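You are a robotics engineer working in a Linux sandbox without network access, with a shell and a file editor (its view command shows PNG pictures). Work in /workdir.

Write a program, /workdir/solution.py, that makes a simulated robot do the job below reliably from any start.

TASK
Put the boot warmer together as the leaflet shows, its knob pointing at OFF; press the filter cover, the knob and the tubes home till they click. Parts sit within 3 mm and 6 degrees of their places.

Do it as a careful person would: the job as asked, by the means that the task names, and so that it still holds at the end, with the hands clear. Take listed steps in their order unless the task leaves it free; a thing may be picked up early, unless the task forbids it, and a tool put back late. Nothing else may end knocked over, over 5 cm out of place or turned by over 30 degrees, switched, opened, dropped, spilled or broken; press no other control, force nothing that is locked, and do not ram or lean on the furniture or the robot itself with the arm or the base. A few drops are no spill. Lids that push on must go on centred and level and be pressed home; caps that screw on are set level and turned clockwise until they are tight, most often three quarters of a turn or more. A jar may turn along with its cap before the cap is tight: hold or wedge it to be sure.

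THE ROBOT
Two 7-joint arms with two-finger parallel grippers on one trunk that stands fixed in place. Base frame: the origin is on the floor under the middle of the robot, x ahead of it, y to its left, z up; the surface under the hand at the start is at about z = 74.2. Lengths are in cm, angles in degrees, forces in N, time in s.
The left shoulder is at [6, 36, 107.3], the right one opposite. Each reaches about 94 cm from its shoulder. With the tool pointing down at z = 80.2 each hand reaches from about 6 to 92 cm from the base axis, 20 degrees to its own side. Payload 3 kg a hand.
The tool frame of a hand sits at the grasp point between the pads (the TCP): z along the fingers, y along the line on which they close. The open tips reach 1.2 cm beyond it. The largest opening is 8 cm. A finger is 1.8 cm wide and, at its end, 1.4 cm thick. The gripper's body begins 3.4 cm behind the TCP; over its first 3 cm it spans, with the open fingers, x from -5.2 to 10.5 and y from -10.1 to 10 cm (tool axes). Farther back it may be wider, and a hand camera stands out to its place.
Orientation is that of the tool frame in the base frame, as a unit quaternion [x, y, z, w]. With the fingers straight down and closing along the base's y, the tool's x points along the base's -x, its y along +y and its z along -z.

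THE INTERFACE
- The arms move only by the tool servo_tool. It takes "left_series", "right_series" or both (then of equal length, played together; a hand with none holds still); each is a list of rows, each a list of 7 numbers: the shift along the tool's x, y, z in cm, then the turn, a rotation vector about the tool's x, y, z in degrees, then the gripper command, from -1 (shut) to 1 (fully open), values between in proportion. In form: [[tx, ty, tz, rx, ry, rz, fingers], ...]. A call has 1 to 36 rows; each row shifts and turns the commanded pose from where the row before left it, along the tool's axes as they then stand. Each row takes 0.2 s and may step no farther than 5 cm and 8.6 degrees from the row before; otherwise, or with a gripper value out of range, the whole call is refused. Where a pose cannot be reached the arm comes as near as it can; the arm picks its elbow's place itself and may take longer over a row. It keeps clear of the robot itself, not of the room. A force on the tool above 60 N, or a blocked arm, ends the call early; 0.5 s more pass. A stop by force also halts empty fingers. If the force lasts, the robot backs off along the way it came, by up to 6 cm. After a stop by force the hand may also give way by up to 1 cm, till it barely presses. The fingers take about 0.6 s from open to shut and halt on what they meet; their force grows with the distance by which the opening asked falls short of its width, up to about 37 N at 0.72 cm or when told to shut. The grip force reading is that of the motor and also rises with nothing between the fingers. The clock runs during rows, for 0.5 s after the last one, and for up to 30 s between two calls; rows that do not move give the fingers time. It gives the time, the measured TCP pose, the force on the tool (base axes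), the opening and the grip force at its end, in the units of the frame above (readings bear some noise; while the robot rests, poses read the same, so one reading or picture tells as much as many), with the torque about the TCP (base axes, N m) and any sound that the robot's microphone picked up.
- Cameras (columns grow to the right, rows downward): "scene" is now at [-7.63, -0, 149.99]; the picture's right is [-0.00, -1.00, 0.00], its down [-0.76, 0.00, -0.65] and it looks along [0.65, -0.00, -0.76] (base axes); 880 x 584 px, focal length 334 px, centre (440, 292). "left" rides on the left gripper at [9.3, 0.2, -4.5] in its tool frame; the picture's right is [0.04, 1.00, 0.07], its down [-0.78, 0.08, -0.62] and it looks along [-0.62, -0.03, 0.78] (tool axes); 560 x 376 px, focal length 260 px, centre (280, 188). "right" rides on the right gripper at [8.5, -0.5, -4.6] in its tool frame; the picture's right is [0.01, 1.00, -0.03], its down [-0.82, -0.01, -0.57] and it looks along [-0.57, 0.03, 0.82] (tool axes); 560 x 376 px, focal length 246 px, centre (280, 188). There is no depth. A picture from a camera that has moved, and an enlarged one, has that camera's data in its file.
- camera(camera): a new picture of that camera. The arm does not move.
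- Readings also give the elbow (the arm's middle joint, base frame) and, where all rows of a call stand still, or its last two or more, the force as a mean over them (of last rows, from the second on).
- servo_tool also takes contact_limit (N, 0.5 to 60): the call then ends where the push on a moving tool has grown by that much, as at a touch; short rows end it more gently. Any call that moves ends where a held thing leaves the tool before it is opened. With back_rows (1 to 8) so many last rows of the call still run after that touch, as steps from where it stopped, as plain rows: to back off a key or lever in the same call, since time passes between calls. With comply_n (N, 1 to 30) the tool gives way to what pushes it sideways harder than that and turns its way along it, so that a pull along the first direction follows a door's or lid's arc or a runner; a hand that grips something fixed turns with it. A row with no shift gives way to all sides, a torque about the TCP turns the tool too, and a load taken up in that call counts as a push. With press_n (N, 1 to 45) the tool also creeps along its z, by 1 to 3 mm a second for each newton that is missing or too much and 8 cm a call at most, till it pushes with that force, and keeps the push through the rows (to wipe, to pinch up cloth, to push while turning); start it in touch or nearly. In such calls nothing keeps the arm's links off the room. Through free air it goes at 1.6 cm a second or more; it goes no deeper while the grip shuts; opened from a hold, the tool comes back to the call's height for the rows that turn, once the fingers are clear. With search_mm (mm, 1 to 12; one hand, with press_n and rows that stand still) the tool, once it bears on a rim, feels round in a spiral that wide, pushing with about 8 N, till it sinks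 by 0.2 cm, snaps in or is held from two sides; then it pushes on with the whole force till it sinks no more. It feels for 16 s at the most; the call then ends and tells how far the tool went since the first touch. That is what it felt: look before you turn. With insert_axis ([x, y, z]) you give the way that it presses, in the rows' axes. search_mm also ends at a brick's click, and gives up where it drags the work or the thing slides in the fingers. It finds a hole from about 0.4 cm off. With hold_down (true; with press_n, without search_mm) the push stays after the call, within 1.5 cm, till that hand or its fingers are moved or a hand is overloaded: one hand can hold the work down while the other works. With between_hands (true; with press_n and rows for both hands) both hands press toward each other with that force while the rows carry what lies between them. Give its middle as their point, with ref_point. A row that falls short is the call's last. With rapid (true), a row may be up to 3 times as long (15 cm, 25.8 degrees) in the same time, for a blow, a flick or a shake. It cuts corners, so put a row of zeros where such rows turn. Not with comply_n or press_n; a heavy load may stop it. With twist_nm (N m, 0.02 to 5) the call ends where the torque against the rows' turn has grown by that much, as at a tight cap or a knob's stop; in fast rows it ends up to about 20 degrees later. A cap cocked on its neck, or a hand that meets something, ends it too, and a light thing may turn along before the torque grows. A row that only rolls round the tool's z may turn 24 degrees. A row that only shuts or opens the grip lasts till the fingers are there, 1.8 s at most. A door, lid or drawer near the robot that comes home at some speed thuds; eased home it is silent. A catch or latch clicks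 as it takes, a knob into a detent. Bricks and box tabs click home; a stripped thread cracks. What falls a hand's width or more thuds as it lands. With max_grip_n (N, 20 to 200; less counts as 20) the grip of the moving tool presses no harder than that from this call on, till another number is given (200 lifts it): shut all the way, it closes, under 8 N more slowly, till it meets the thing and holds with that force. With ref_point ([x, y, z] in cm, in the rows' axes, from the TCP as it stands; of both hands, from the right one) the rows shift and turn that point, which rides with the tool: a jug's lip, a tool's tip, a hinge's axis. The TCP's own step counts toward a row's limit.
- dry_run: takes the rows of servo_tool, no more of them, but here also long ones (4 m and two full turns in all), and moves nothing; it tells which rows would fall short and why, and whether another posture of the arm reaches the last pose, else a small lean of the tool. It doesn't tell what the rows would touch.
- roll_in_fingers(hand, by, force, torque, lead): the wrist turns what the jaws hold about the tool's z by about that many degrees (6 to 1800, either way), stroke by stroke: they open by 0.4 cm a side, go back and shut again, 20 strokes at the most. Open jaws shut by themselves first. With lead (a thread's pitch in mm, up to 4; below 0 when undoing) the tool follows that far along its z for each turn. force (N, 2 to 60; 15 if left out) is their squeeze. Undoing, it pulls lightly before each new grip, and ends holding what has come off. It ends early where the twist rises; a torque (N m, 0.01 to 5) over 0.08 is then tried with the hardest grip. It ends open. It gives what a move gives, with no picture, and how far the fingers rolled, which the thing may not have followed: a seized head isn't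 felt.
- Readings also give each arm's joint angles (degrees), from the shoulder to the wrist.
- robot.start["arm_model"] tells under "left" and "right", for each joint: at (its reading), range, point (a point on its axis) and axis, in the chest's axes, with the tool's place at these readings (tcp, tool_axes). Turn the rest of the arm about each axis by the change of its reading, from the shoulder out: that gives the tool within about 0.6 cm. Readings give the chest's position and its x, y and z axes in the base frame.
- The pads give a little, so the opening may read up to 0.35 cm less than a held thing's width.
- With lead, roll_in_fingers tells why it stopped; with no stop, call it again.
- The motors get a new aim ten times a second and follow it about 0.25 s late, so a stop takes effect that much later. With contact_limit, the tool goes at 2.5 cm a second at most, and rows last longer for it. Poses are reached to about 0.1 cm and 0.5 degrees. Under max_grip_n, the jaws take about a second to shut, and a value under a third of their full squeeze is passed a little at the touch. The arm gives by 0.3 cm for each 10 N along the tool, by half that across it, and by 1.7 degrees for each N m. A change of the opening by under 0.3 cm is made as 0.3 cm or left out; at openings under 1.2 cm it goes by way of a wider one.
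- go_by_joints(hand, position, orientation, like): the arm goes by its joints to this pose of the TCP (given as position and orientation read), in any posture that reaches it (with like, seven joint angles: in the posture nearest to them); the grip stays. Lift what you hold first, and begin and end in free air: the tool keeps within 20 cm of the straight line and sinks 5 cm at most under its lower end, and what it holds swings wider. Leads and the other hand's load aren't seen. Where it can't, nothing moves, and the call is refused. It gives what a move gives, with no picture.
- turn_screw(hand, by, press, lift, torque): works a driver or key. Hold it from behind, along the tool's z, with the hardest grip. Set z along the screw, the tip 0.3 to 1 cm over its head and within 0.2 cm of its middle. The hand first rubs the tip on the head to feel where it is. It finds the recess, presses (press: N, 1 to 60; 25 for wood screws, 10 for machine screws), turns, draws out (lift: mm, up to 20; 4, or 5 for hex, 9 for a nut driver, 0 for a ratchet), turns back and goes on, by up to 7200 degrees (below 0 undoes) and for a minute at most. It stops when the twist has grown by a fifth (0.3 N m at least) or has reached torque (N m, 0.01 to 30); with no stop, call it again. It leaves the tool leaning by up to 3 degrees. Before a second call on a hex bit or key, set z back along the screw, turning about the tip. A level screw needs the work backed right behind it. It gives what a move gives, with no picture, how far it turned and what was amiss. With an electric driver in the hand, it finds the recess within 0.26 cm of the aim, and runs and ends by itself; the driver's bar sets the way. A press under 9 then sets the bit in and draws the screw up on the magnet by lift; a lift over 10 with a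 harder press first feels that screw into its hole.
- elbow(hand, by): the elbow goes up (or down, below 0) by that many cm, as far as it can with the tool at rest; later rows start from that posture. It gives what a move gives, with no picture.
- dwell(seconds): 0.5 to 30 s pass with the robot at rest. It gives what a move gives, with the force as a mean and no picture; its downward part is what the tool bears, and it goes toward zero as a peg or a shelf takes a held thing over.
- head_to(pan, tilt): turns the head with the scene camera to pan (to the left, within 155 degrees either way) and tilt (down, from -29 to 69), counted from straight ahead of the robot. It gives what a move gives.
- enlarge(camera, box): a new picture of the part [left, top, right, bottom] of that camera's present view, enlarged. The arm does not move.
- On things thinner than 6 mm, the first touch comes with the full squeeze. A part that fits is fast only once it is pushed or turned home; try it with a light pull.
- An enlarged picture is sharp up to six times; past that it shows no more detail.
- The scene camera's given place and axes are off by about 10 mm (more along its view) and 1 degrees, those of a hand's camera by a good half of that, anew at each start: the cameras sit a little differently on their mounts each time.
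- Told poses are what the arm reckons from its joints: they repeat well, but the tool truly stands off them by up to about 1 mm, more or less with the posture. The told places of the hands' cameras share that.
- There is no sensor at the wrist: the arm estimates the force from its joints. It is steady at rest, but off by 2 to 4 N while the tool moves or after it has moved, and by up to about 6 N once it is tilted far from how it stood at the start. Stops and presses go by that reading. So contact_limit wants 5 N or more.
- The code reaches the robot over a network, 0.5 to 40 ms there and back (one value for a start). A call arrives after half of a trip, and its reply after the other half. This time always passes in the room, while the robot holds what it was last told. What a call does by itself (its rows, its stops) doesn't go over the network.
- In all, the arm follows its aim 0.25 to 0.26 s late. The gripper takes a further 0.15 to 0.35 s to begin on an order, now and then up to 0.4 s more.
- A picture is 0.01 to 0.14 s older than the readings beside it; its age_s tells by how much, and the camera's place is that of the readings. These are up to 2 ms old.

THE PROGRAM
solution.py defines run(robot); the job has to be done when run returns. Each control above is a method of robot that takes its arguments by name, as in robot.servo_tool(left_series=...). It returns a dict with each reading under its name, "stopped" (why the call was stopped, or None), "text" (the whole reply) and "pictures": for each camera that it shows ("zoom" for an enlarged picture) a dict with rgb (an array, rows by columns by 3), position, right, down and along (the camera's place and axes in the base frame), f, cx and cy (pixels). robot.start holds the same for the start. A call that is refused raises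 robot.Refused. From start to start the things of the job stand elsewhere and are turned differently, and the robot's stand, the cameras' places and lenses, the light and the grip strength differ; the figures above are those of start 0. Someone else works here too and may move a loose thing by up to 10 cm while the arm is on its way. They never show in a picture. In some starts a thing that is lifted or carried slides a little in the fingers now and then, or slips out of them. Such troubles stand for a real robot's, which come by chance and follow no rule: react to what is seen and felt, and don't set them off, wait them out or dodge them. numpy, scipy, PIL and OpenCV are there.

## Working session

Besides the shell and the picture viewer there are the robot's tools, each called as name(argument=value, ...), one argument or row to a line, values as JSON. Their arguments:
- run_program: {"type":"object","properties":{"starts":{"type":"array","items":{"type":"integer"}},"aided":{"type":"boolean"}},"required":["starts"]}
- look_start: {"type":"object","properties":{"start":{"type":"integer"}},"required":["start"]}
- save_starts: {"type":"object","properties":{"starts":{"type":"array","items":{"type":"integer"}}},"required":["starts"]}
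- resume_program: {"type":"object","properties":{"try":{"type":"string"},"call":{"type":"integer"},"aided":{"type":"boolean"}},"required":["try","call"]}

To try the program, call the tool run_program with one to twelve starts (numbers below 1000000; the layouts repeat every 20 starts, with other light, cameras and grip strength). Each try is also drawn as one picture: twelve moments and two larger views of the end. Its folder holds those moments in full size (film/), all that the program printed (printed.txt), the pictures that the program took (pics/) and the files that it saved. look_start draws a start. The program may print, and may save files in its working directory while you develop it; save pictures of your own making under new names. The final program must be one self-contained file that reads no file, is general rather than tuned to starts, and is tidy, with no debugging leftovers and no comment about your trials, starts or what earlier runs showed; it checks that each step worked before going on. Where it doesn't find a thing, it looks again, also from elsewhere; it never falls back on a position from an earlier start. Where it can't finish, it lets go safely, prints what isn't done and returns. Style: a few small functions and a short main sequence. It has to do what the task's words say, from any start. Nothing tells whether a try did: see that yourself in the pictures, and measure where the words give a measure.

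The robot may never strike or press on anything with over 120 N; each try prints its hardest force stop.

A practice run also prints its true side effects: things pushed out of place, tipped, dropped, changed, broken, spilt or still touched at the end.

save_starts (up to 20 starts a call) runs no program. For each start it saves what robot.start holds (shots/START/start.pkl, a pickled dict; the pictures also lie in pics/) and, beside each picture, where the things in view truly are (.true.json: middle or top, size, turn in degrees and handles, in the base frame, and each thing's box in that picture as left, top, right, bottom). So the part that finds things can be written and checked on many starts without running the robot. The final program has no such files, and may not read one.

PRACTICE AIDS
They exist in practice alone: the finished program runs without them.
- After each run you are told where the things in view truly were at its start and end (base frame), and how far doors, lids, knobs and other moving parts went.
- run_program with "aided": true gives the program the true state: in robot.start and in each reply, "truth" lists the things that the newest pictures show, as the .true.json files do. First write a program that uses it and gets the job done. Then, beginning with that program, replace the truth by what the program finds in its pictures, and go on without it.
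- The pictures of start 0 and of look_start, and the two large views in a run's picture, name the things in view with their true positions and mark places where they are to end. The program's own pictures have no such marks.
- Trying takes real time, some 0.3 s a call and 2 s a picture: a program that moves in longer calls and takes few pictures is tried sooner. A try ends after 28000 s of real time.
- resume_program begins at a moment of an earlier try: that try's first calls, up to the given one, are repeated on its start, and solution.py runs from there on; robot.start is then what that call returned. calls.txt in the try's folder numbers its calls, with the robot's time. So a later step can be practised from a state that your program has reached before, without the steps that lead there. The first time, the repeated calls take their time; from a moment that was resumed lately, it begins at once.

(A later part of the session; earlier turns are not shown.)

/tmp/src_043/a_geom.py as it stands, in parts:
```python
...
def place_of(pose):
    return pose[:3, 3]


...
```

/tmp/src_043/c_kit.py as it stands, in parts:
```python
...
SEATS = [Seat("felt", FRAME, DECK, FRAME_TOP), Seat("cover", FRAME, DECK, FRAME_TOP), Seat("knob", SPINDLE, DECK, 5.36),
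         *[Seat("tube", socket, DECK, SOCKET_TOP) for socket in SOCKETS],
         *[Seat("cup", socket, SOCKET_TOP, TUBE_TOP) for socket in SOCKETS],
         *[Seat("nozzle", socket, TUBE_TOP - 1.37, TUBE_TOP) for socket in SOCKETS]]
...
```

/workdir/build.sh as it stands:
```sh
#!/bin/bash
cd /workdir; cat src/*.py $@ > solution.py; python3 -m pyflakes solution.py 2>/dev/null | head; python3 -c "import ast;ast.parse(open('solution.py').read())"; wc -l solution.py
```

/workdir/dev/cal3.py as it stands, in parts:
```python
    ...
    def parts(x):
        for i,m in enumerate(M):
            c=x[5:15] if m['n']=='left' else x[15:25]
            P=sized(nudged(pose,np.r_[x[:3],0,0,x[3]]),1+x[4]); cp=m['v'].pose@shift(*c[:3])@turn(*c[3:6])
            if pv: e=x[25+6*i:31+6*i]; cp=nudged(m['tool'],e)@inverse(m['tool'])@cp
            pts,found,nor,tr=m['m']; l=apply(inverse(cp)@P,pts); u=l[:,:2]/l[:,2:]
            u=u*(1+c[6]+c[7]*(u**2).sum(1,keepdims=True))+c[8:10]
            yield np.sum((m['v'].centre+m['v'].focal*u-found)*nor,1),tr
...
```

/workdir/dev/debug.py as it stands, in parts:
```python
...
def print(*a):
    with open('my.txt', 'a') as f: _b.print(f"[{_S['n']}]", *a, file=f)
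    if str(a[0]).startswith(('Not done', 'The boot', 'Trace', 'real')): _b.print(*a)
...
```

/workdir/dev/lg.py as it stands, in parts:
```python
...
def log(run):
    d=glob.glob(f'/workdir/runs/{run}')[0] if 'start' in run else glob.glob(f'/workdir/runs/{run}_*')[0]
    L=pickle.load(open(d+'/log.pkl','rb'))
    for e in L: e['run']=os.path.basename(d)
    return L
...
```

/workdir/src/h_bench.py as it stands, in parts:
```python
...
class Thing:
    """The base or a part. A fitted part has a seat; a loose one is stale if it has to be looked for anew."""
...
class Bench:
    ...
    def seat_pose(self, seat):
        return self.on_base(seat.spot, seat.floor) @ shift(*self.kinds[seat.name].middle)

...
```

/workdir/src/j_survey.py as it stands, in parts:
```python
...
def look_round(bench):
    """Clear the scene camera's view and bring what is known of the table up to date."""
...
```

```bash
cd /workdir && cat > dev/e51.py <<'EOF'


_get = get_bearings
def get_bearings(bench):
    _look = globals()['look_from_above']
    globals()['look_from_above'] = lambda *a: None
    _get(bench)
    globals()['look_from_above'] = _look
    bench.parts = [p for p in bench.parts if p.kind.name in ('tube', 'cup', 'nozzle')]
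    for seat in SEATS[:3]:
        part = Thing(bench.kinds[seat.name], bench.seat_pose(seat), seat)
        part.checked = part.clicked = True
        bench.parts.append(part)
    look_round(bench)
EOF
./build.sh dev/debug.py dev/e51.py
```

```text
2138 solution.py
```

resume_program(
  try="044_start172",
  call=150,
  aided=true,
)

```text
start 172: the program ran to its end; ended at 1498 s after 296 calls; force stops 0; side effects: none; picture: runs/047_start172/film.png
truly, at the start (base frame, cm): boot warmer base middle [65.4, 14.9, 77.5], turned -95.0 degrees; felt filter middle [46.0, 35.6, 74.9], turned -101.0 degrees; drip cup middle [63.4, -13.2, 74.8], turned 150.0 degrees; nozzle middle [55.9, 34.9, 77.5], turned -94.0 degrees; drip cup middle [50.6, -9.4, 74.8], turned -80.0 degrees; nozzle middle [63.9, -2.2, 77.5], turned -18.0 degrees; filter cover middle [81.8, -7.7, 75.1], turned 157.0 degrees; timer knob middle [72.0, 33.6, 74.9], turned -173.0 degrees; air tube middle [71.9, 39.6, 75.7], turned -82.0 degrees; air tube middle [83.3, 4.7, 75.7], turned 169.0 degrees; worn sole brush middle [63.4, 50.4, 76.1], turned -87.0 degrees
truly, at the end (base frame, cm): boot warmer base middle [65.4, 14.9, 77.5], turned -95.0 degrees; felt filter middle [62.2, 19.5, 79.8], turned 85.0 degrees; drip cup middle [68.2, 8.7, 81.8], turned 174.0 degrees; nozzle middle [69.3, 20.4, 95.0], turned -90.0 degrees; drip cup middle [69.3, 20.5, 81.8], turned -27.0 degrees; nozzle middle [68.2, 8.8, 95.0], turned 2.0 degrees; filter cover middle [62.2, 19.5, 80.0], turned 85.0 degrees; timer knob middle [61.2, 10.6, 79.8], turned -95.0 degrees; air tube middle [69.3, 20.4, 86.0], turned 64.0 degrees; air tube middle [68.2, 8.8, 86.0], turned 25.0 degrees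; thumb nut middle [46.5, 64.2, 77.4], turned -85.0 degrees; boot scraper middle [56.1, 65.1, 78.7], turned -85.0 degrees; new sole brush middle [56.1, 65.1, 76.9], turned -85.0 degrees
truly, parts that move: light switch rocker turns from -7 (shut) to 7 (open) degrees: 7 at the start, 7 to 7 on the way, 7 at the end
The boot warmer is put together.
real 919 s, cpu 313
```

```bash
cd /workdir && dev/sum.sh 047
```

```text
== 047_start172
<35 missing [felt, cover, knob] bad [tube err [-1.52 -0.27  0.12]]> <48 bad [tube err [-0.96 -0.11  0.09]]> !50 no way was found to take the tube. 52:PUSH tube [-1.87 -4.09  0.  ] !66 no way was found to take the tube. 68:PUSH tube [-1.13 -2.78  0.  ] !82 no way was found to take the tube. 84:PUSH tube [ -4.03 -10.23   0.  ] 96:cupR0>away (102 servo_tool r {} stopped in row 5 (right hand): the held thing left the tool []) 105:cupR0>away !107 the cup does not lie as it was seen. 109:cupR0>away !125 no way was found to take the tube. 127:tubL17 srch ok !160 no way was found to take the tube. 163:PUSH tube [ -3.39 -10.46   0.  ] 175:PUSH tube [ 0.79 -4.43  0.  ] !179 the tube does not lie as it was seen. 184:PUSH tube [-1.46  4.26  0.  ] 195:tubL20 srch ok 228:cupL0 ok 244:cupL0 ok 261:nozL0 srch ok 277:nozR0 ok 295 The boot warmer is put together. 296 VERDICT [] clicks 2 296 real 919 s, cpu 313
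```

```bash
cd /workdir && ./build.sh && cd dev && python3 - <<'EOF'
from lg import *
L=log('047_start172')
last=None
for e in L:
    if e['tag']=='round' and e['n']<200:
        T=[(t['centre'][:2],t['yaw']) for t in e['truth'] if t['name']=='air tube' and t['centre'][1]<18]
        mine=[place_of(p)[:2] for n,p,s in e['parts'] if n=='tube' and p[1,3]<18]
        print(e['n'],T,mine)
EOF
python3 lg.py 047_start172:96,160,175,184
```

```text
2008 solution.py
35 [([86.6, 7.2], 11.0)] [array([85.08,  6.93])]
43 [([86.6, 7.2], 11.0)] [array([85.08,  6.93])]
45 [([86.6, 7.2], 11.0)] [array([85.64,  7.09])]
47 [([86.6, 7.2], 11.0)] [array([85.64,  7.09])]
48 [([86.6, 7.2], 11.0)] [array([85.64,  7.09])]
52 [([86.6, 7.2], 11.0)] [array([86.54,  7.36])]
64 [([86.4, 5.0], 13.0)] [array([85.77,  4.8 ])]
68 [([86.4, 5.0], 13.0)] [array([86.34,  5.08])]
80 [([86.4, 3.8], 14.0)] [array([85.72,  3.68])]
84 [([86.4, 3.8], 14.0)] [array([86.27,  3.98])]
96 [([86.1, -1.2], 17.0)] [array([84.77, -1.12])]
105 [([86.1, -1.2], 17.0)] [array([84.77, -1.12])]
109 [([86.1, -1.2], 17.0)] [array([84.77, -1.12])]
123 [([86.1, -1.2], 17.0)] [array([84.77, -1.12])]
127 [([86.1, -1.2], 17.0)] [array([85.96, -1.01])]
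140 [([86.1, -1.2], 17.0)] [array([85.96, -1.01])]
156 [([86.1, -1.2], 17.0)] [array([85.96, -1.01])]
163 [([86.1, -1.2], 17.0)] [array([85.97, -1.01])]
175 [([86.2, -4.5], 19.0)] [array([85.07, -4.52])]
184 [([86.2, -4.5], 19.0)] [array([86.22, -4.46])]
195 [([85.0, -1.6], 20.0)] [array([84.06, -1.75])]
```

View /tmp/v.png

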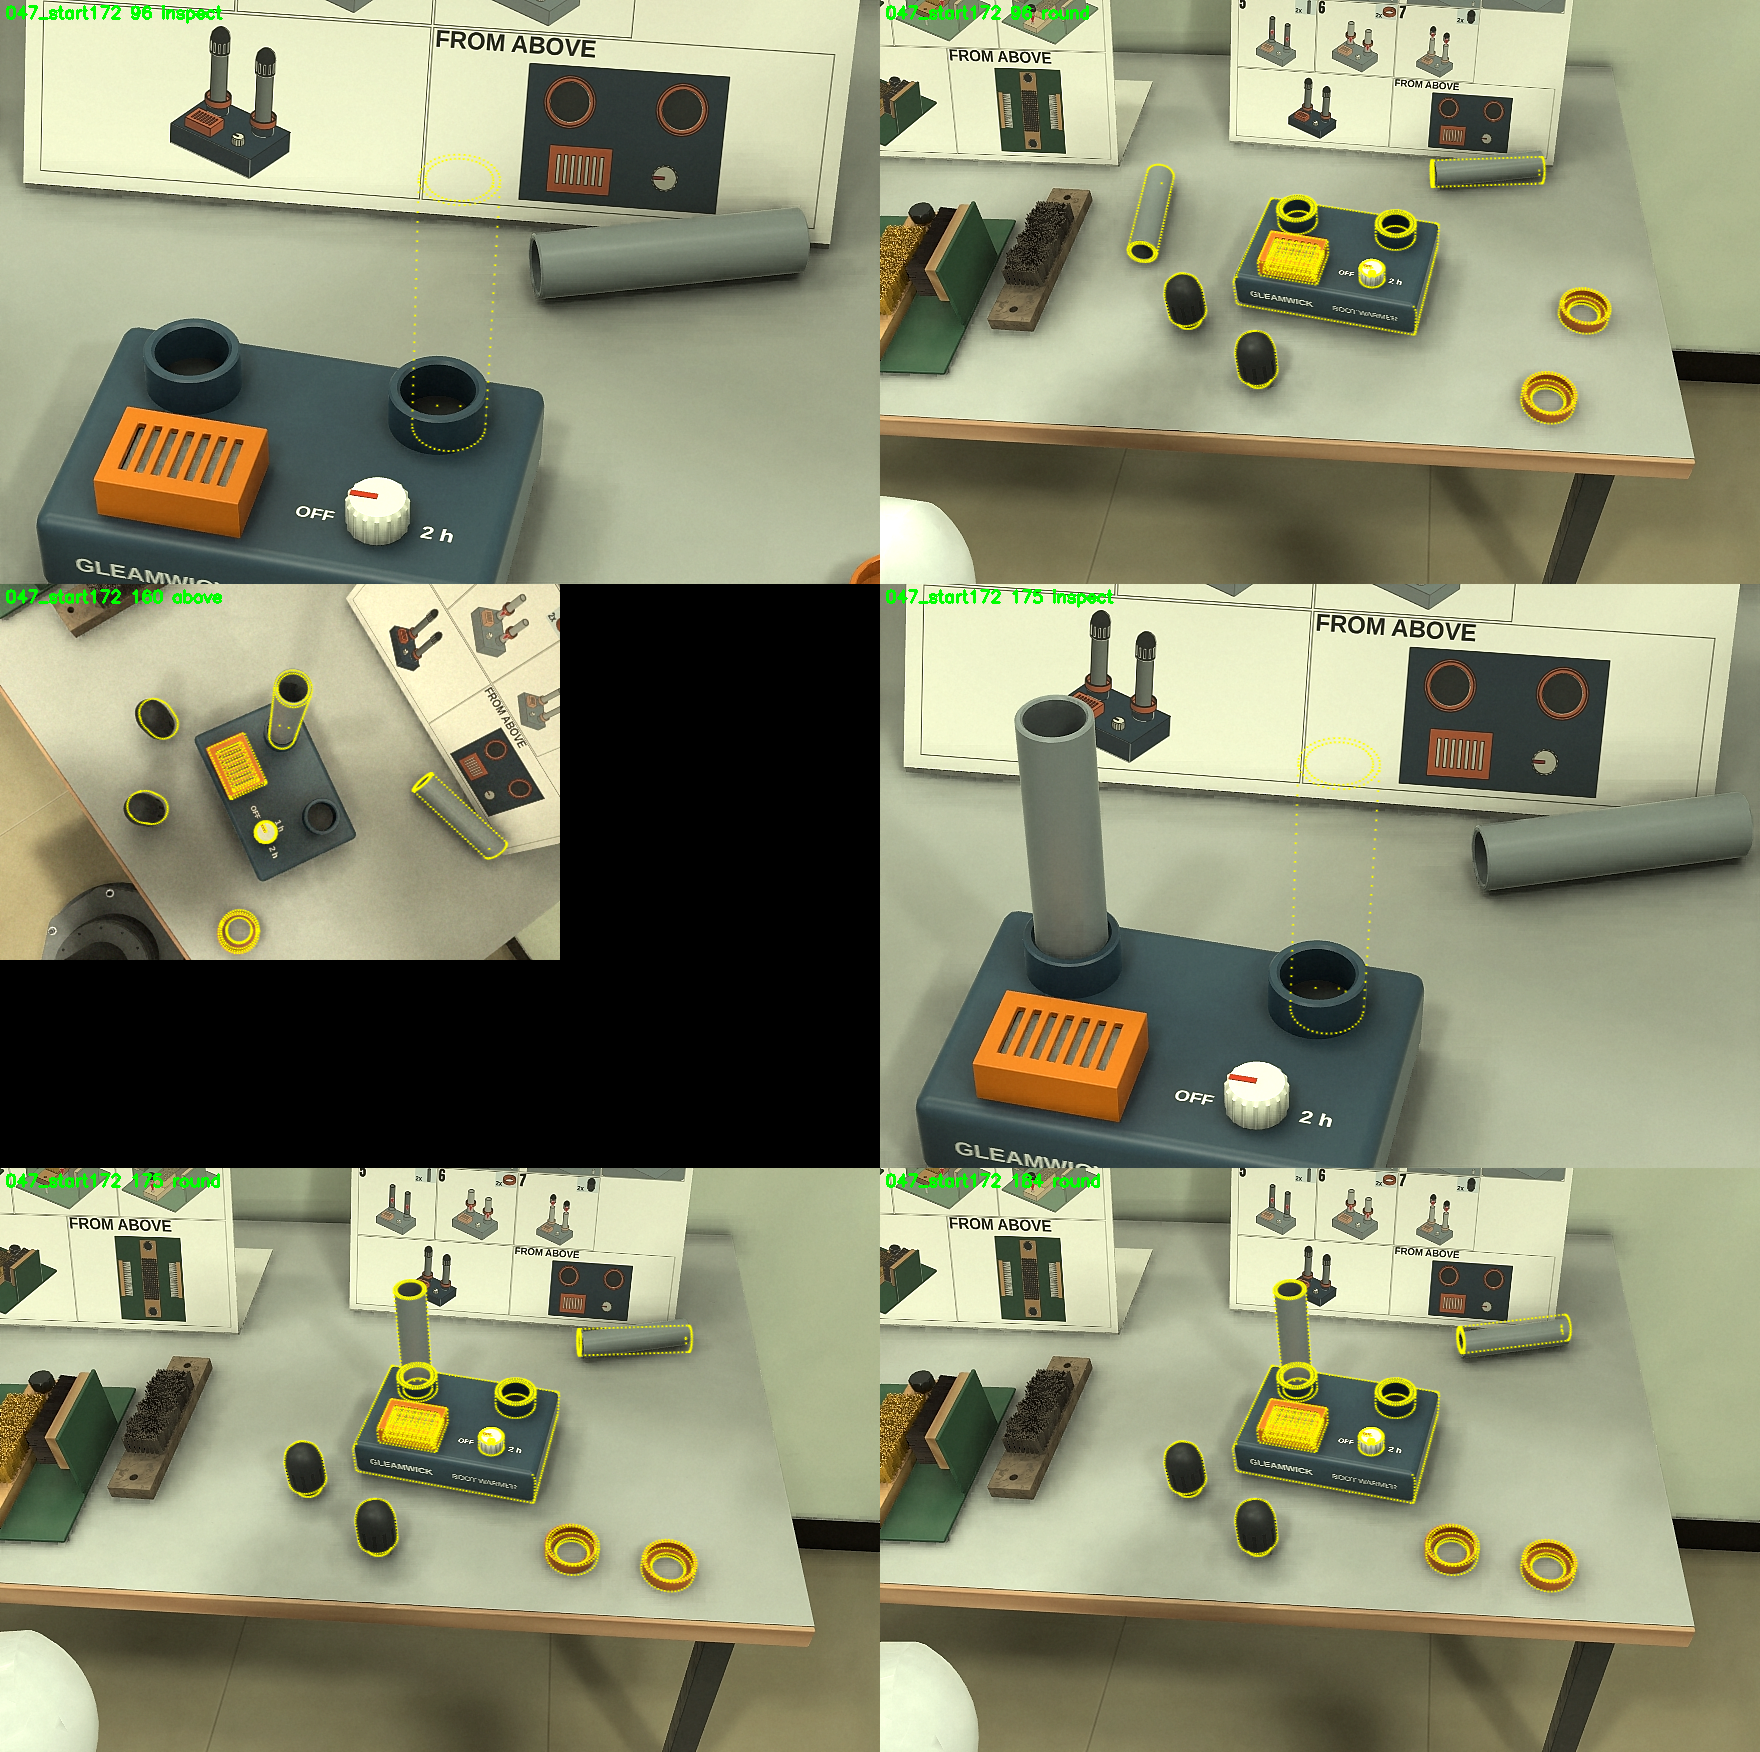

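```bash
cd /workdir && ./build.sh dev/debug.py && rm -rf /tmp/src_048 && cp -r src /tmp/src_048 && df -h /workdir | tail -1 && ls runs | tail -2
```

```text
2124 solution.py
/dev/vda        252G   12G   70G  14% /
046_start172
047_start172
```

run_program(
  starts=[166,180,181,182,183,184,185,186,187,188,189,190],
  aided=true,
)

```text
start 166: the program ran to its end; ended at 1235 s after 337 calls; force stops 0; side effects: none; picture: runs/048_start166/film.png
truly, at the start (base frame, cm): boot warmer base middle [65.6, -13.8, 76.7], turned -79.0 degrees; felt filter middle [52.4, 1.4, 74.0], turned -59.0 degrees; drip cup middle [82.3, 11.1, 74.0], turned -63.0 degrees; nozzle middle [64.2, 2.9, 76.7], turned -158.0 degrees; drip cup middle [72.1, -44.9, 74.0], turned -111.0 degrees; nozzle middle [48.1, -30.5, 76.7], turned -119.0 degrees; filter cover middle [63.1, -42.2, 74.3], turned 111.0 degrees; timer knob middle [82.8, -25.9, 74.0], turned 25.0 degrees; air tube middle [81.6, -8.5, 74.9], turned -17.0 degrees; air tube middle [66.4, -31.3, 74.9], turned -104.0 degrees; worn sole brush middle [70.9, 22.1, 75.2], turned -70.0 degrees; thumb nut middle [55.6, 34.5, 76.5], turned -68.0 degrees; boot scraper middle [64.5, 38.0, 77.8], turned -68.0 degrees; new sole brush middle [64.5, 38.0, 76.0], turned -68.0 degrees; leaflet middle [97.4, -19.5, 86.2], turned -93.0 degrees; thumb nut middle [73.5, 41.6, 76.5], turned -68.0 degrees
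truly, at the end (base frame, cm): boot warmer base middle [65.6, -13.8, 76.7], turned -79.0 degrees; felt filter middle [61.2, -10.2, 79.1], turned -80.0 degrees; drip cup middle [53.7, 6.2, 74.0], turned -120.0 degrees; nozzle middle [59.7, -38.0, 76.7], turned -139.0 degrees; drip cup middle [72.1, -44.9, 74.0], turned -111.0 degrees; nozzle middle [48.1, -30.5, 76.7], turned -119.0 degrees; filter cover middle [61.2, -10.2, 79.4], turned 101.0 degrees; timer knob middle [62.7, -19.4, 79.1], turned -80.0 degrees; air tube middle [85.3, -4.6, 74.8], turned -19.0 degrees; air tube middle [68.0, -7.2, 85.6], turned -169.0 degrees
Not done: a tube is not fitted; a cup is not fitted; a cup is not fitted; a nozzle is not fitted; a nozzle is not fitted.
real 1275 s, cpu 390

start 180: the program ran to its end; ended at 741 s after 273 calls; force stops 0; side effects: none; picture: runs/048_start180/film.png
truly, at the start (base frame, cm): boot warmer base middle [64.1, 10.3, 77.6], turned 4.0 degrees; felt filter middle [54.7, 22.7, 75.0], turned 134.0 degrees; drip cup middle [67.7, -8.0, 75.0], turned 165.0 degrees; nozzle middle [58.5, 32.0, 77.5], turned 91.0 degrees; drip cup middle [69.8, -17.0, 75.0], turned 147.0 degrees; nozzle middle [48.4, 5.9, 77.5], turned -45.0 degrees; filter cover middle [56.8, -4.7, 75.3], turned 80.0 degrees; timer knob middle [75.7, 34.0, 75.0], turned -122.0 degrees; air tube middle [62.6, 39.2, 75.9], turned 100.0 degrees; air tube middle [57.6, -16.7, 75.9], turned -51.0 degrees; worn sole brush middle [60.2, 46.4, 76.3], turned -80.0 degrees; leaflet middle [94.3, 6.8, 87.0], turned -85.0 degrees; boot scraper middle [62.0, 67.0, 79.0], turned -89.0 degrees; new sole brush middle [62.0, 67.0, 77.1], turned -89.0 degrees;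 thumb nut middle [52.3, 66.9, 77.6], turned -89.0 degrees; thumb nut middle [71.8, 67.1, 77.6], turned -89.0 degrees
truly, at the end (base frame, cm): boot warmer base middle [64.1, 10.3, 77.6], turned 4.0 degrees; felt filter middle [60.3, 6.5, 79.8], turned -176.0 degrees; drip cup middle [69.5, 14.1, 81.8], turned -142.0 degrees; nozzle middle [69.6, 14.1, 94.8], turned 114.0 degrees; drip cup middle [58.1, 13.1, 81.8], turned 136.0 degrees; nozzle middle [58.1, 13.2, 94.8], turned 7.0 degrees; filter cover middle [60.2, 6.5, 80.1], turned 4.0 degrees; timer knob middle [69.0, 7.0, 79.9], turned 5.0 degrees; air tube middle [69.5, 14.1, 86.0], turned 94.0 degrees; air tube middle [58.1, 13.2, 86.0], turned -71.0 degrees; thumb nut middle [52.3, 66.9, 77.6], turned -89.0 degrees
truly, parts that move: light switch rocker turns from -7 (shut) to 7 (open) degrees: 7 at the start, 7 to 7 on the way, 7 at the end
The boot warmer is put together.
real 764 s, cpu 103

start 181: the program ran to its end; ended at 661 s after 245 calls; force stops 0; side effects: none; picture: runs/048_start181/film.png
truly, at the start (base frame, cm): boot warmer base middle [56.8, -14.4, 77.2], turned -7.0 degrees; felt filter middle [46.9, -28.8, 74.5], turned 38.0 degrees; drip cup middle [38.2, -9.3, 74.4], turned 163.0 degrees; nozzle middle [67.1, 4.5, 77.1], turned 177.0 degrees; drip cup middle [51.5, 18.0, 74.4], turned -166.0 degrees; nozzle middle [30.8, -32.6, 77.1], turned -36.0 degrees; filter cover middle [57.9, -28.3, 74.7], turned -148.0 degrees; timer knob middle [32.1, -11.8, 74.5], turned 118.0 degrees; air tube middle [47.5, 6.4, 75.4], turned -24.0 degrees; air tube middle [39.8, -38.0, 75.4], turned 84.0 degrees; worn sole brush middle [54.7, 27.4, 75.7],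 turned -106.0 degrees; leaflet middle [80.9, -16.2, 87.6], turned -94.0 degrees; thumb nut middle [63.4, 41.2, 77.0], turned -112.0 degrees; boot scraper middle [54.6, 44.7, 78.3], turned -112.0 degrees; new sole brush middle [54.6, 44.7, 76.4], turned -112.0 degrees; thumb nut middle [45.7, 48.2, 77.0], turned -112.0 degrees
truly, at the end (base frame, cm): boot warmer base middle [56.8, -14.4, 77.2], turned -7.0 degrees; felt filter middle [52.1, -17.6, 79.5], turned 173.0 degrees; drip cup middle [51.3, -10.1, 81.6], turned 144.0 degrees; nozzle middle [51.2, -10.3, 95.2], turned 111.0 degrees; drip cup middle [63.2, -11.8, 81.6], turned -144.0 degrees; nozzle middle [63.2, -11.7, 95.2], turned -18.0 degrees; filter cover middle [52.0, -17.6, 79.8], turned -7.0 degrees; timer knob middle [61.1, -18.9, 79.5], turned -7.0 degrees; air tube middle [51.2, -10.2, 86.0], turned 83.0 degrees; air tube middle [63.2, -11.7, 86.0], turned -83.0 degrees; thumb nut middle [45.7, 48.2, 77.0], turned -112.0 degrees; boot scraper middle [54.6, 44.7, 78.3], turned -112.0 degrees; new sole brush middle [54.6, 44.7, 76.4], turned -112.0 degrees
truly, parts that move: light switch rocker turns from -7 (shut) to 7 (open) degrees: 7 at the start, 7 to 7 on the way, 7 at the end
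The boot warmer is put together.
real 713 s, cpu 96

start 182: the program ran to its end; ended at 735 s after 269 calls; force stops 0; side effects: none; picture: runs/048_start182/film.png
truly, at the start (base frame, cm): boot warmer base middle [62.0, -18.8, 78.1], turned -109.0 degrees; felt filter middle [54.0, 6.2, 75.3], turned -147.0 degrees; drip cup middle [56.2, -41.7, 75.3], turned 75.0 degrees; nozzle middle [65.3, 10.6, 78.0], turned -53.0 degrees; drip cup middle [74.6, -24.0, 75.3], turned -8.0 degrees; nozzle middle [45.4, -9.4, 78.0], turned 17.0 degrees; filter cover middle [43.3, -18.0, 75.6], turned -92.0 degrees; timer knob middle [73.0, -36.9, 75.3], turned 93.0 degrees; air tube middle [76.5, 3.6, 76.2], turned -8.0 degrees; air tube middle [45.5, -39.5, 76.2], turned 124.0 degrees; worn sole brush middle [63.7, 23.3, 76.6], turned -93.0 degrees
truly, at the end (base frame, cm): boot warmer base middle [61.9, -18.8, 78.1], turned -109.0 degrees; felt filter middle [59.8, -13.4, 80.4], turned -108.0 degrees; drip cup middle [63.3, -25.7, 82.6], turned 121.0 degrees; nozzle middle [67.2, -14.1, 96.3], turned -81.0 degrees; drip cup middle [67.1, -14.1, 82.6], turned 93.0 degrees; nozzle middle [63.3, -25.6, 96.3], turned 34.0 degrees; filter cover middle [59.8, -13.4, 80.7], turned -108.0 degrees; timer knob middle [56.6, -22.2, 80.5], turned -108.0 degrees; air tube middle [63.3, -25.7, 87.0], turned -177.0 degrees; air tube middle [67.2, -14.1, 87.0], turned -78.0 degrees; thumb nut middle [50.2, 44.4, 78.0], turned -95.0 degrees; boot scraper middle [60.3, 43.4, 79.4], turned -95.0 degrees
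The boot warmer is put together.
real 809 s, cpu 109

start 183: the program ran to its end; ended at 1108 s after 391 calls; force stops 0; side effects: none; picture: runs/048_start183/film.png
truly, at the start (base frame, cm): boot warmer base middle [66.4, -16.6, 77.0], turned -93.0 degrees; felt filter middle [63.1, 7.5, 74.2], turned -130.0 degrees; drip cup middle [48.5, -38.6, 74.1], turned 119.0 degrees; nozzle middle [57.3, 16.5, 76.9], turned -128.0 degrees; drip cup middle [80.8, -25.5, 74.1], turned 111.0 degrees; nozzle middle [81.0, -12.5, 76.9], turned 53.0 degrees; filter cover middle [50.1, -16.1, 74.4], turned -161.0 degrees; timer knob middle [51.8, -5.9, 74.2], turned 132.0 degrees; air tube middle [77.1, 11.0, 75.1], turned 54.0 degrees; air tube middle [70.3, -38.9, 75.1], turned 21.0 degrees; worn sole brush middle [67.5, 23.9, 75.4], turned -96.0 degrees
truly, at the end (base frame, cm): boot warmer base middle [66.4, -16.6, 77.0], turned -93.0 degrees; felt filter middle [62.9, -11.9, 79.4], turned -93.0 degrees; drip cup middle [70.3, -10.6, 81.5], turned 143.0 degrees; nozzle middle [70.3, -10.5, 95.5], turned 180.0 degrees; drip cup middle [69.7, -23.0, 81.5], turned 38.0 degrees; nozzle middle [69.7, -22.9, 95.5], turned 61.0 degrees; filter cover middle [62.9, -11.9, 79.6], turned -93.0 degrees; timer knob middle [62.2, -21.4, 79.4], turned -93.0 degrees; air tube middle [69.7, -22.9, 86.0], turned -16.0 degrees; air tube middle [70.3, -10.6, 86.0], turned 88.0 degrees; thumb nut middle [55.8, 44.6, 76.7], turned -99.0 degrees
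truly, parts that move: light switch rocker turns from -7 (shut) to 7 (open) degrees: 7 at the start, 7 to 7 on the way, 7 at the end
The boot warmer is put together.
real 1101 s, cpu 169

start 184: the program ran to its end; ended at 758 s after 274 calls; force stops 0; side effects: none; picture: runs/048_start184/film.png
truly, at the start (base frame, cm): boot warmer base middle [66.6, -18.6, 77.5], turned 163.0 degrees; felt filter middle [79.0, 10.9, 74.6], turned 114.0 degrees; drip cup middle [50.0, 15.3, 74.6], turned 49.0 degrees; nozzle middle [67.2, -0.3, 77.4], turned -116.0 degrees; drip cup middle [45.4, -8.4, 74.6], turned -103.0 degrees; nozzle middle [44.1, -25.4, 77.4], turned -170.0 degrees; filter cover middle [56.1, 1.1, 74.9], turned 127.0 degrees; timer knob middle [56.3, -27.2, 74.6], turned -19.0 degrees; air tube middle [61.5, 21.9, 75.6], turned -178.0 degrees; air tube middle [69.5, 10.6, 81.4], turned -86.0 degrees; worn sole brush middle [63.5, 35.4, 75.9], turned -89.0 degrees; thumb nut middle [54.4, 53.6, 77.2], turned -90.0 degrees
truly, at the end (base frame, cm): boot warmer base middle [66.8, -18.6, 77.5], turned 162.0 degrees; felt filter middle [72.3, -16.2, 80.0], turned 162.0 degrees; drip cup middle [71.7, -24.0, 82.2], turned -10.0 degrees; nozzle middle [71.7, -24.0, 96.5], turned -136.0 degrees; drip cup middle [59.5, -20.1, 82.2], turned -151.0 degrees; nozzle middle [59.6, -20.2, 96.5], turned -115.0 degrees; filter cover middle [72.3, -16.3, 80.2], turned -17.0 degrees; timer knob middle [63.1, -13.1, 80.0], turned 162.0 degrees; air tube middle [71.7, -24.0, 86.8], turned 134.0 degrees; air tube middle [59.6, -20.2, 86.8], turned -63.0 degrees; thumb nut middle [54.4, 53.6, 77.2], turned -90.0 degrees
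truly, parts that move: light switch rocker turns from -7 (shut) to 7 (open) degrees: 7 at the start, 7 to 7 on the way, 7 at the end
The boot warmer is put together.
real 863 s, cpu 131

start 185: the program ran to its end; ended at 691 s after 269 calls; force stops 0; side effects: none; picture: runs/048_start185/film.png
truly, at the start (base frame, cm): boot warmer base middle [58.4, 2.9, 78.2], turned 8.0 degrees; felt filter middle [45.7, 21.9, 75.5], turned 98.0 degrees; drip cup middle [66.2, -12.5, 75.5], turned -156.0 degrees; nozzle middle [69.0, 26.0, 78.1], turned 9.0 degrees; drip cup middle [71.4, -28.4, 75.5], turned 76.0 degrees; nozzle middle [42.6, -13.3, 78.1], turned 85.0 degrees; filter cover middle [56.6, -14.7, 75.7], turned -2.0 degrees; timer knob middle [54.2, 22.2, 75.5], turned -58.0 degrees; air tube middle [72.8, -11.8, 76.4], turned -73.0 degrees; air tube middle [56.7, -27.4, 76.4], turned -30.0 degrees; worn sole brush middle [55.3, 34.7, 76.8], turned -94.0 degrees; leaflet middle [91.9, -0.4, 89.0], turned -91.0 degrees; light switch rocker middle [104.1, 19.1, 124.9], turned to 7.0 degrees (shut -7.0, open 7.0)
truly, at the end (base frame, cm): boot warmer base middle [58.4, 2.9, 78.2], turned 8.0 degrees; felt filter middle [54.7, -1.2, 80.5], turned 8.0 degrees; drip cup middle [52.0, 5.5, 82.5], turned -161.0 degrees; nozzle middle [63.8, 7.1, 95.9], turned -13.0 degrees; drip cup middle [63.7, 7.2, 82.5], turned 82.0 degrees; nozzle middle [52.1, 5.5, 95.9], turned 152.0 degrees; filter cover middle [54.6, -1.3, 80.7], turned 8.0 degrees; timer knob middle [63.6, -0.2, 80.5], turned 8.0 degrees; air tube middle [52.0, 5.5, 86.8], turned -127.0 degrees; air tube middle [63.8, 7.1, 86.8], turned -82.0 degrees; thumb nut middle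 [44.8, 54.7, 78.2], turned -88.0 degrees; boot scraper middle [54.9, 55.0, 79.6], turned -88.0 degrees; new sole brush middle [54.9, 55.0, 77.6], turned -88.0 degrees
truly, parts that move: light switch rocker turns from -7 (shut) to 7 (open) degrees: 7 at the start, 7 to 7 on the way, 7 at the end
The boot warmer is put together.
real 766 s, cpu 104

start 186: the program ran to its end; ended at 742 s after 280 calls; force stops 0; side effects: none; picture: runs/048_start186/film.png
truly, at the start (base frame, cm): boot warmer base middle [65.6, -13.8, 76.7], turned -79.0 degrees; felt filter middle [52.4, 1.4, 74.0], turned -59.0 degrees; drip cup middle [82.3, 11.1, 74.0], turned -63.0 degrees; nozzle middle [64.2, 2.9, 76.7], turned -158.0 degrees; drip cup middle [72.1, -44.9, 74.0], turned -111.0 degrees; nozzle middle [48.1, -30.5, 76.7], turned -119.0 degrees; filter cover middle [63.1, -42.2, 74.3], turned 111.0 degrees; timer knob middle [82.8, -25.9, 74.0], turned 25.0 degrees; air tube middle [81.6, -8.5, 74.9], turned -17.0 degrees; air tube middle [66.4, -31.3, 74.9], turned -104.0 degrees; thumb nut middle [55.6, 34.5, 76.5], turned -68.0 degrees
truly, at the end (base frame, cm): boot warmer base middle [65.6, -13.8, 76.7], turned -79.0 degrees; felt filter middle [61.2, -10.1, 79.1], turned -79.0 degrees; drip cup middle [67.9, -7.1, 81.2], turned -108.0 degrees; nozzle middle [70.2, -19.1, 94.9], turned -157.0 degrees; drip cup middle [70.2, -19.2, 81.2], turned -95.0 degrees; nozzle middle [67.9, -7.2, 94.9], turned -64.0 degrees; filter cover middle [61.1, -10.2, 79.4], turned 101.0 degrees; timer knob middle [62.7, -19.3, 79.1], turned -80.0 degrees; air tube middle [67.9, -7.2, 85.6], turned 71.0 degrees; air tube middle [70.2, -19.1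, 85.6], turned -97.0 degrees
The boot warmer is put together.
real 834 s, cpu 116

start 187: the program ran to its end; ended at 683 s after 270 calls; force stops 0; side effects: none; picture: runs/048_start187/film.png
truly, at the start (base frame, cm): boot warmer base middle [67.6, 0.8, 77.8], turned -132.0 degrees; felt filter middle [46.0, 10.5, 75.1], turned 57.0 degrees; drip cup middle [48.0, -6.4, 75.0], turned 148.0 degrees; nozzle middle [54.3, 7.9, 77.7], turned -36.0 degrees; drip cup middle [67.1, -21.5, 75.0], turned -24.0 degrees; nozzle middle [60.7, -23.2, 77.7], turned 7.0 degrees; filter cover middle [65.6, 28.8, 75.3], turned 140.0 degrees; timer knob middle [76.2, -18.6, 75.1], turned -98.0 degrees; air tube middle [53.4, 28.3, 75.9], turned -92.0 degrees; air tube middle [49.7, -20.9, 75.9], turned 142.0 degrees; worn sole brush middle [66.0, 40.8, 76.3], turned -107.0 degrees; thumb nut middle [52.4, 62.8, 77.7], turned -102.0 degrees
truly, at the end (base frame, cm): boot warmer base middle [67.6, 0.8, 77.8], turned -132.0 degrees; felt filter middle [67.7, 6.5, 80.1], turned 49.0 degrees; drip cup middle [66.2, -6.0, 82.1], turned -180.0 degrees; nozzle middle [66.2, -5.9, 95.6], turned -75.0 degrees; drip cup middle [74.2, 2.9, 82.1], turned 84.0 degrees; nozzle middle [74.1, 3.0, 95.6], turned 72.0 degrees; filter cover middle [67.7, 6.5, 80.3], turned 48.0 degrees; timer knob middle [61.5, -0.2, 80.1], turned -132.0 degrees; air tube middle [66.2, -5.9, 86.4], turned 94.0 degrees; air tube middle [74.1, 3.0, 86.4], turned -102.0 degrees; thumb nut middle [52.4, 62.8, 77.7], turned -102.0 degrees; boot scraper middle [61.9, 60.7, 79.0], turned -102.0 degrees
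truly, parts that move: light switch rocker turns from -7 (shut) to 7 (open) degrees: 7 at the start, 7 to 7 on the way, 7 at the end
The boot warmer is put together.
real 741 s, cpu 95

start 188: the program ran to its end; ended at 894 s after 307 calls; force stops 0; side effects: none; picture: runs/048_start188/film.png
truly, at the start (base frame, cm): boot warmer base middle [66.8, 10.8, 77.3], turned -88.0 degrees; felt filter middle [51.6, 25.8, 74.5], turned -101.0 degrees; drip cup middle [78.2, 27.8, 74.4], turned 38.0 degrees; nozzle middle [53.4, 16.5, 77.2], turned 136.0 degrees; drip cup middle [51.2, -18.1, 74.4], turned 115.0 degrees; nozzle middle [76.4, -18.5, 77.2], turned -161.0 degrees; filter cover middle [49.0, -4.4, 74.7], turned 0.0 degrees; timer knob middle [67.5, -10.9, 74.5], turned 110.0 degrees; air tube middle [73.8, 37.7, 75.4], turned 75.0 degrees; air tube middle [81.4, 8.2, 75.4], turned -178.0 degrees; worn sole brush middle [57.2, 46.8, 75.6], turned -86.0 degrees; boot scraper middle [65.9, 66.1, 78.3], turned -97.0 degrees; thumb nut middle [56.3, 67.2, 77.0], turned -97.0 degrees; new sole brush middle [65.9, 66.1, 76.4], turned -97.0 degrees
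truly, at the end (base frame, cm): boot warmer base middle [66.3, 11.6, 77.3], turned -89.0 degrees; felt filter middle [62.4, 16.1, 79.7], turned -89.0 degrees; drip cup middle [70.0, 5.4, 81.8], turned 116.0 degrees; nozzle middle [69.7, 17.8, 95.8], turned 122.0 degrees; drip cup middle [69.8, 17.8, 81.8], turned 152.0 degrees; nozzle middle [70.0, 5.4, 95.8], turned -101.0 degrees; filter cover middle [62.4, 16.0, 79.9], turned 91.0 degrees; timer knob middle [62.4, 6.5, 79.7], turned -87.0 degrees; air tube middle [69.8, 17.8, 86.3], turned 91.0 degrees; air tube middle [70.0, 5.4, 86.3], turned -105.0 degrees; worn sole brush middle [57.2, 46.8, 75.6], turned -86.0 degrees
truly, parts that move: light switch rocker turns from -7 (shut) to 7 (open) degrees: 7 at the start, 7 to 7 on the way, 7 at the end
The boot warmer is put together.
real 971 s, cpu 169

start 189: the program ran to its end; ended at 624 s after 230 calls; force stops 0; side effects: none; picture: runs/048_start189/film.png
truly, at the start (base frame, cm): boot warmer base middle [57.1, -9.2, 77.5], turned 6.0 degrees; felt filter middle [48.0, 14.3, 74.8], turned 111.0 degrees; drip cup middle [59.9, 5.6, 74.7], turned 51.0 degrees; nozzle middle [70.5, 18.4, 77.4], turned -91.0 degrees; drip cup middle [38.1, -10.5, 74.7], turned -94.0 degrees; nozzle middle [38.0, -19.8, 77.4], turned 52.0 degrees; filter cover middle [46.1, 3.0, 75.0], turned 43.0 degrees; timer knob middle [60.6, -34.1, 74.8], turned -140.0 degrees; air tube middle [49.5, 22.7, 75.6], turned 177.0 degrees; air tube middle [44.7, -27.9, 75.6], turned -1.0 degrees; worn sole brush middle [59.0, 31.3, 76.0], turned -92.0 degrees; thumb nut middle [61.4, 47.8, 77.4], turned -105.0 degrees; boot scraper middle [51.9, 50.3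, 78.7], turned -105.0 degrees; new sole brush middle [51.9, 50.3, 76.8], turned -105.0 degrees; thumb nut middle [42.3, 52.8, 77.4], turned -105.0 degrees; leaflet middle [84.8, 50.9, 88.1], turned -91.0 degrees
truly, at the end (base frame, cm): boot warmer base middle [57.1, -9.2, 77.5], turned 6.0 degrees; felt filter middle [53.1, -13.4, 79.9], turned 6.0 degrees; drip cup middle [50.6, -6.3, 82.0], turned 16.0 degrees; nozzle middle [50.7, -6.3, 95.8], turned -116.0 degrees; drip cup middle [62.7, -5.0, 82.0], turned -21.0 degrees; nozzle middle [62.8, -5.0, 95.8], turned 120.0 degrees; filter cover middle [53.1, -13.4, 80.2], turned 6.0 degrees; timer knob middle [62.4, -12.6, 79.9], turned 6.0 degrees; air tube middle [62.8, -5.0, 86.4], turned -84.0 degrees; air tube middle [50.7, -6.3, 86.4], turned -84.0 degrees; thumb nut middle [42.3, 52.8, 77.4], turned -105.0 degrees; boot scraper middle [51.9, 50.3, 78.7], turned -105.0 degrees; new sole brush middle [51.9, 50.3, 76.8], turned -105.0 degrees
The boot warmer is put together.
real 719 s, cpu 113

start 190: the program ran to its end; ended at 673 s after 248 calls; force stops 0; side effects: none; picture: runs/048_start190/film.png
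truly, at the start (base frame, cm): boot warmer base middle [58.7, 2.0, 78.9], turned -81.0 degrees; felt filter middle [43.7, 14.3, 75.9], turned -158.0 degrees; drip cup middle [62.9, -24.3, 75.8], turned -117.0 degrees; nozzle middle [65.1, 21.7, 78.8], turned 94.0 degrees; drip cup middle [38.1, -23.0, 75.8], turned 81.0 degrees; nozzle middle [41.9, 4.7, 78.8], turned 89.0 degrees; filter cover middle [53.7, 20.5, 76.2], turned -73.0 degrees; timer knob middle [49.2, -18.0, 75.9], turned -71.0 degrees; air tube middle [48.8, 31.5, 76.9], turned -83.0 degrees; air tube middle [62.5, -17.0, 82.9], turned 38.0 degrees; worn sole brush middle [60.0, 41.3, 77.0], turned -102.0 degrees; leaflet middle [86.0, -2.7, 88.3], turned -84.0 degrees
truly, at the end (base frame, cm): boot warmer base middle [58.7, 2.0, 78.9], turned -81.0 degrees; felt filter middle [54.0, 6.0, 81.4], turned -81.0 degrees; drip cup middle [63.5, -4.0, 83.7], turned -103.0 degrees; nozzle middle [61.4, 9.0, 98.5], turned 77.0 degrees; drip cup middle [61.4, 9.2, 83.7], turned 131.0 degrees; nozzle middle [63.5, -3.9, 98.5], turned 39.0 degrees; filter cover middle [53.9, 6.0, 81.7], turned 99.0 degrees; timer knob middle [55.4, -3.9, 81.4], turned -80.0 degrees; air tube middle [61.4, 9.1, 88.4], turned -51.0 degrees; air tube middle [63.5, -3.9, 88.4], turned 49.0 degrees; thumb nut middle [53.5, 58.9, 78.3], turned -93.0 degrees; boot scraper middle [63.1, 58.3, 79.7], turned -93.0 degrees
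The boot warmer is put together.
real 747 s, cpu 99
```

```bash
cd /workdir && dev/sum.sh 048
```

```text
== 048_start166
<39 bad [tube err [ 0.75 -0.17 -0.18]]> <49 missing [tube]> 53:felR0 ok 73:covR0 ok 91:knoR30 srch  ok 118:PUSH tube [-2.87  0.86  0.  ] 132:tubR31 (139 servo_tool r {} stopped in row 4 (right hand): the held thing left the tool []) 145:tubR16>away 157:tubR45 srch ok 183:tubL47 (190 servo_tool l {} stopped in row 5 (left hand): the held thing left the tool []) 195:cupL15>away 210:nozR0>away !226 no way was found to take the tube. 228:PUSH tube [-1.09  2.79  0.  ] !243 no way was found to take the tube. 245:PUSH tube [-1.    2.83  0.  ] 258:tubR45 !261 the tube does not lie as it was seen. 266:PUSH tube [-0.92  2.85  0.  ] !280 no way was found to take the tube. 282:PUSH tube [-0.86  2.88  0.  ] !297 no way was found to take the tube. !303 no way was found to take the tube. !307 no way was found to take the tube. !312 no way was found to take the tube. !316 no way was found to take the tube. !320 no way was found to take the tube. !324 no way was found to take the tube. !329 no way was found to take the tube. !334 no way was found to take the tube. 336 Not done: a tube is not fitted; a cup is not fitted; a cup is not fitted; a nozzle is not fitted; a nozzle is not fitted 337 VERDICT ['tube 12.10 0', 'cup 20.78 0', 'cup 26.85 0', 'nozzle 35.62 0', 'nozzle 28.28 0'] clicks 3 337 real 1275 s, cpu 390
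== 048_start180
50:felL7 ok 68:covR0  ok 95:knoL0  ok 124:nozL15>away 137:tubR45  ok 173:tubL33 ok 200:cupR0 ok 218:cupL0 ok 237:nozR0 ok 253:nozR15 ok 272 The boot warmer is put together. 273 VERDICT [] clicks 4 273 real 764 s, cpu 103
== 048_start181
48:felL0 ok 68:covR15  ok 96:knoL0 srch  ok 125:tubR45 ok 148:tubL30 ok 176:cupL0 ok 193:cupR15 ok 209:nozL0 ok 226:nozL30 ok 244 The boot warmer is put together. 245 VERDICT [] clicks 4 245 real 713 s, cpu 96
== 048_start182
50:felR0 ok 70:covR0 ok 87:knoR0 !89 the knob does not lie as it was seen. 91:knoR0  ok 114:cupR0>away 129:tubR30  ok 166:tubL15 srch  ok 203:cupR0 ok 220:cupR0 ok 235:nozR0 ok 253:nozR0 ok 268 The boot warmer is put together. 269 VERDICT [] clicks 4 269 real 809 s, cpu 109
== 048_start183
47:felL15 ok 68:covR0 srch  ok 95:knoR0 srch  ok 119:cupR0>away 133:nozR0>away 148:tubR45 !151 the tube does not lie as it was seen. 154:tubR45  ok 191:tubL15 !218 the tube does not go in. !220 the tube has to be taken anew. 228:tubL15 (236 servo_tool l {} stopped in row 5 (left hand): the held thing left the tool ['heard: thud']) 241:tubL15 !244 the tube does not lie as it was seen. <248 bad [tube err [-1.76  1.29  0.1 ]]> 248:tubL0 !252 the tube does not lie as it was seen. 256:tubL17 (264 servo_tool l {} stopped in row 12 (left hand): the held thing left the tool ['heard: thud']) 269:PUSH tube [-3.2  -6.22  0.  ] 280:tubL45 srch  ok 322:cupR0 ok 338:cupR0 ok 355:nozR0 ok 372:nozR0 ok 390 The boot warmer is put together. 391 VERDICT [] clicks 4 391 real 1101 s, cpu 169
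== 048_start184
<36 missing [felt]> 51:tubL0>away 67:felL22 !80 the felt does not sit well in the fingers. 84:felL22 ok 107:covR0 ok 128:knoR30  ok 151:tubL0 ok 172:tubL45 srch ok 203:cupR0 ok 220:cupR0 ok 236:nozR0 ok 252:nozL0 ok 273 The boot warmer is put together. 274 VERDICT [] clicks 4 274 real 863 s, cpu 131
== 048_start185
48:felR0 !60 the felt does not sit well in the fingers. 64:felR0 ok 83:covR0 ok 102:knoR0 !111 the fingers missed the knob. 116:knoR0  ok 146:tubR45 ok 174:tubL0 ok 203:cupR0 ok 218:cupR0 ok 235:nozL0 ok 252:nozL0 ok 268 The boot warmer is put together. 269 VERDICT [] clicks 4 269 real 766 s, cpu 104
== 048_start186
46:felR0 ok 66:covR0 ok 84:knoR30  ok 111:tubR0>away 125:tubL30  ok 163:tubR31  ok 202:cupR0 ok 218:cupL15 ok 236:nozR0 ok 253:nozR0 (259 servo_tool r {} stopped in row 5 (right hand): the held thing left the tool []) 263:nozR0 ok 279 The boot warmer is put together. 280 VERDICT [] clicks 4 280 real 834 s, cpu 116
== 048_start187
54:felL30 ok 76:covL0 ok 95:knoR0  ok 121:tubL45  ok 156:tubR45  ok 198:cupL0 ok 217:cupR15 ok 234:nozR0 ok 251:nozR0 ok 269 The boot warmer is put together. 270 VERDICT [] clicks 4 270 real 741 s, cpu 95
== 048_start188
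48:felL0 ok 66:covL0  ok 93:knoR0 srch  ok 122:PUSH tube [-3.    0.01  0.  ] <133 bad [tube err [-28.9  -30.33  -0.  ]]> 133:tubL45 !137 the tube does not lie as it was seen. <142 missing [tube]> 144:PUSH tube [ 0.07 -4.5   0.  ] 157:tubR26>away 171:tubR15 srch  ok 210:tubL15 ok 234:cupL0 ok 255:cupL15 ok 272:nozL0 ok 287:nozR0 ok 306 The boot warmer is put together. 307 VERDICT [] clicks 4 307 real 971 s, cpu 169
== 048_start189
47:felR0 ok 66:covL0 ok 85:knoR0  ok 108:tubR45 ok 138:tubR45 ok 163:cupL0 ok 178:cupL0 ok 196:nozL0 ok 211:nozL0 ok 229 The boot warmer is put together. 230 VERDICT [] clicks 4 230 real 719 s, cpu 113
== 048_start190
48:felR0 ok 67:covL30 ok 85:knoL0 srch  ok 114:tubR0  ok 140:tubR45  ok 180:cupR0 ok 196:cupL0 ok 214:nozL0 ok 230:nozR0 ok 247 The boot warmer is put together. 248 VERDICT [] clicks 4 248 real 747 s, cpu 99
```

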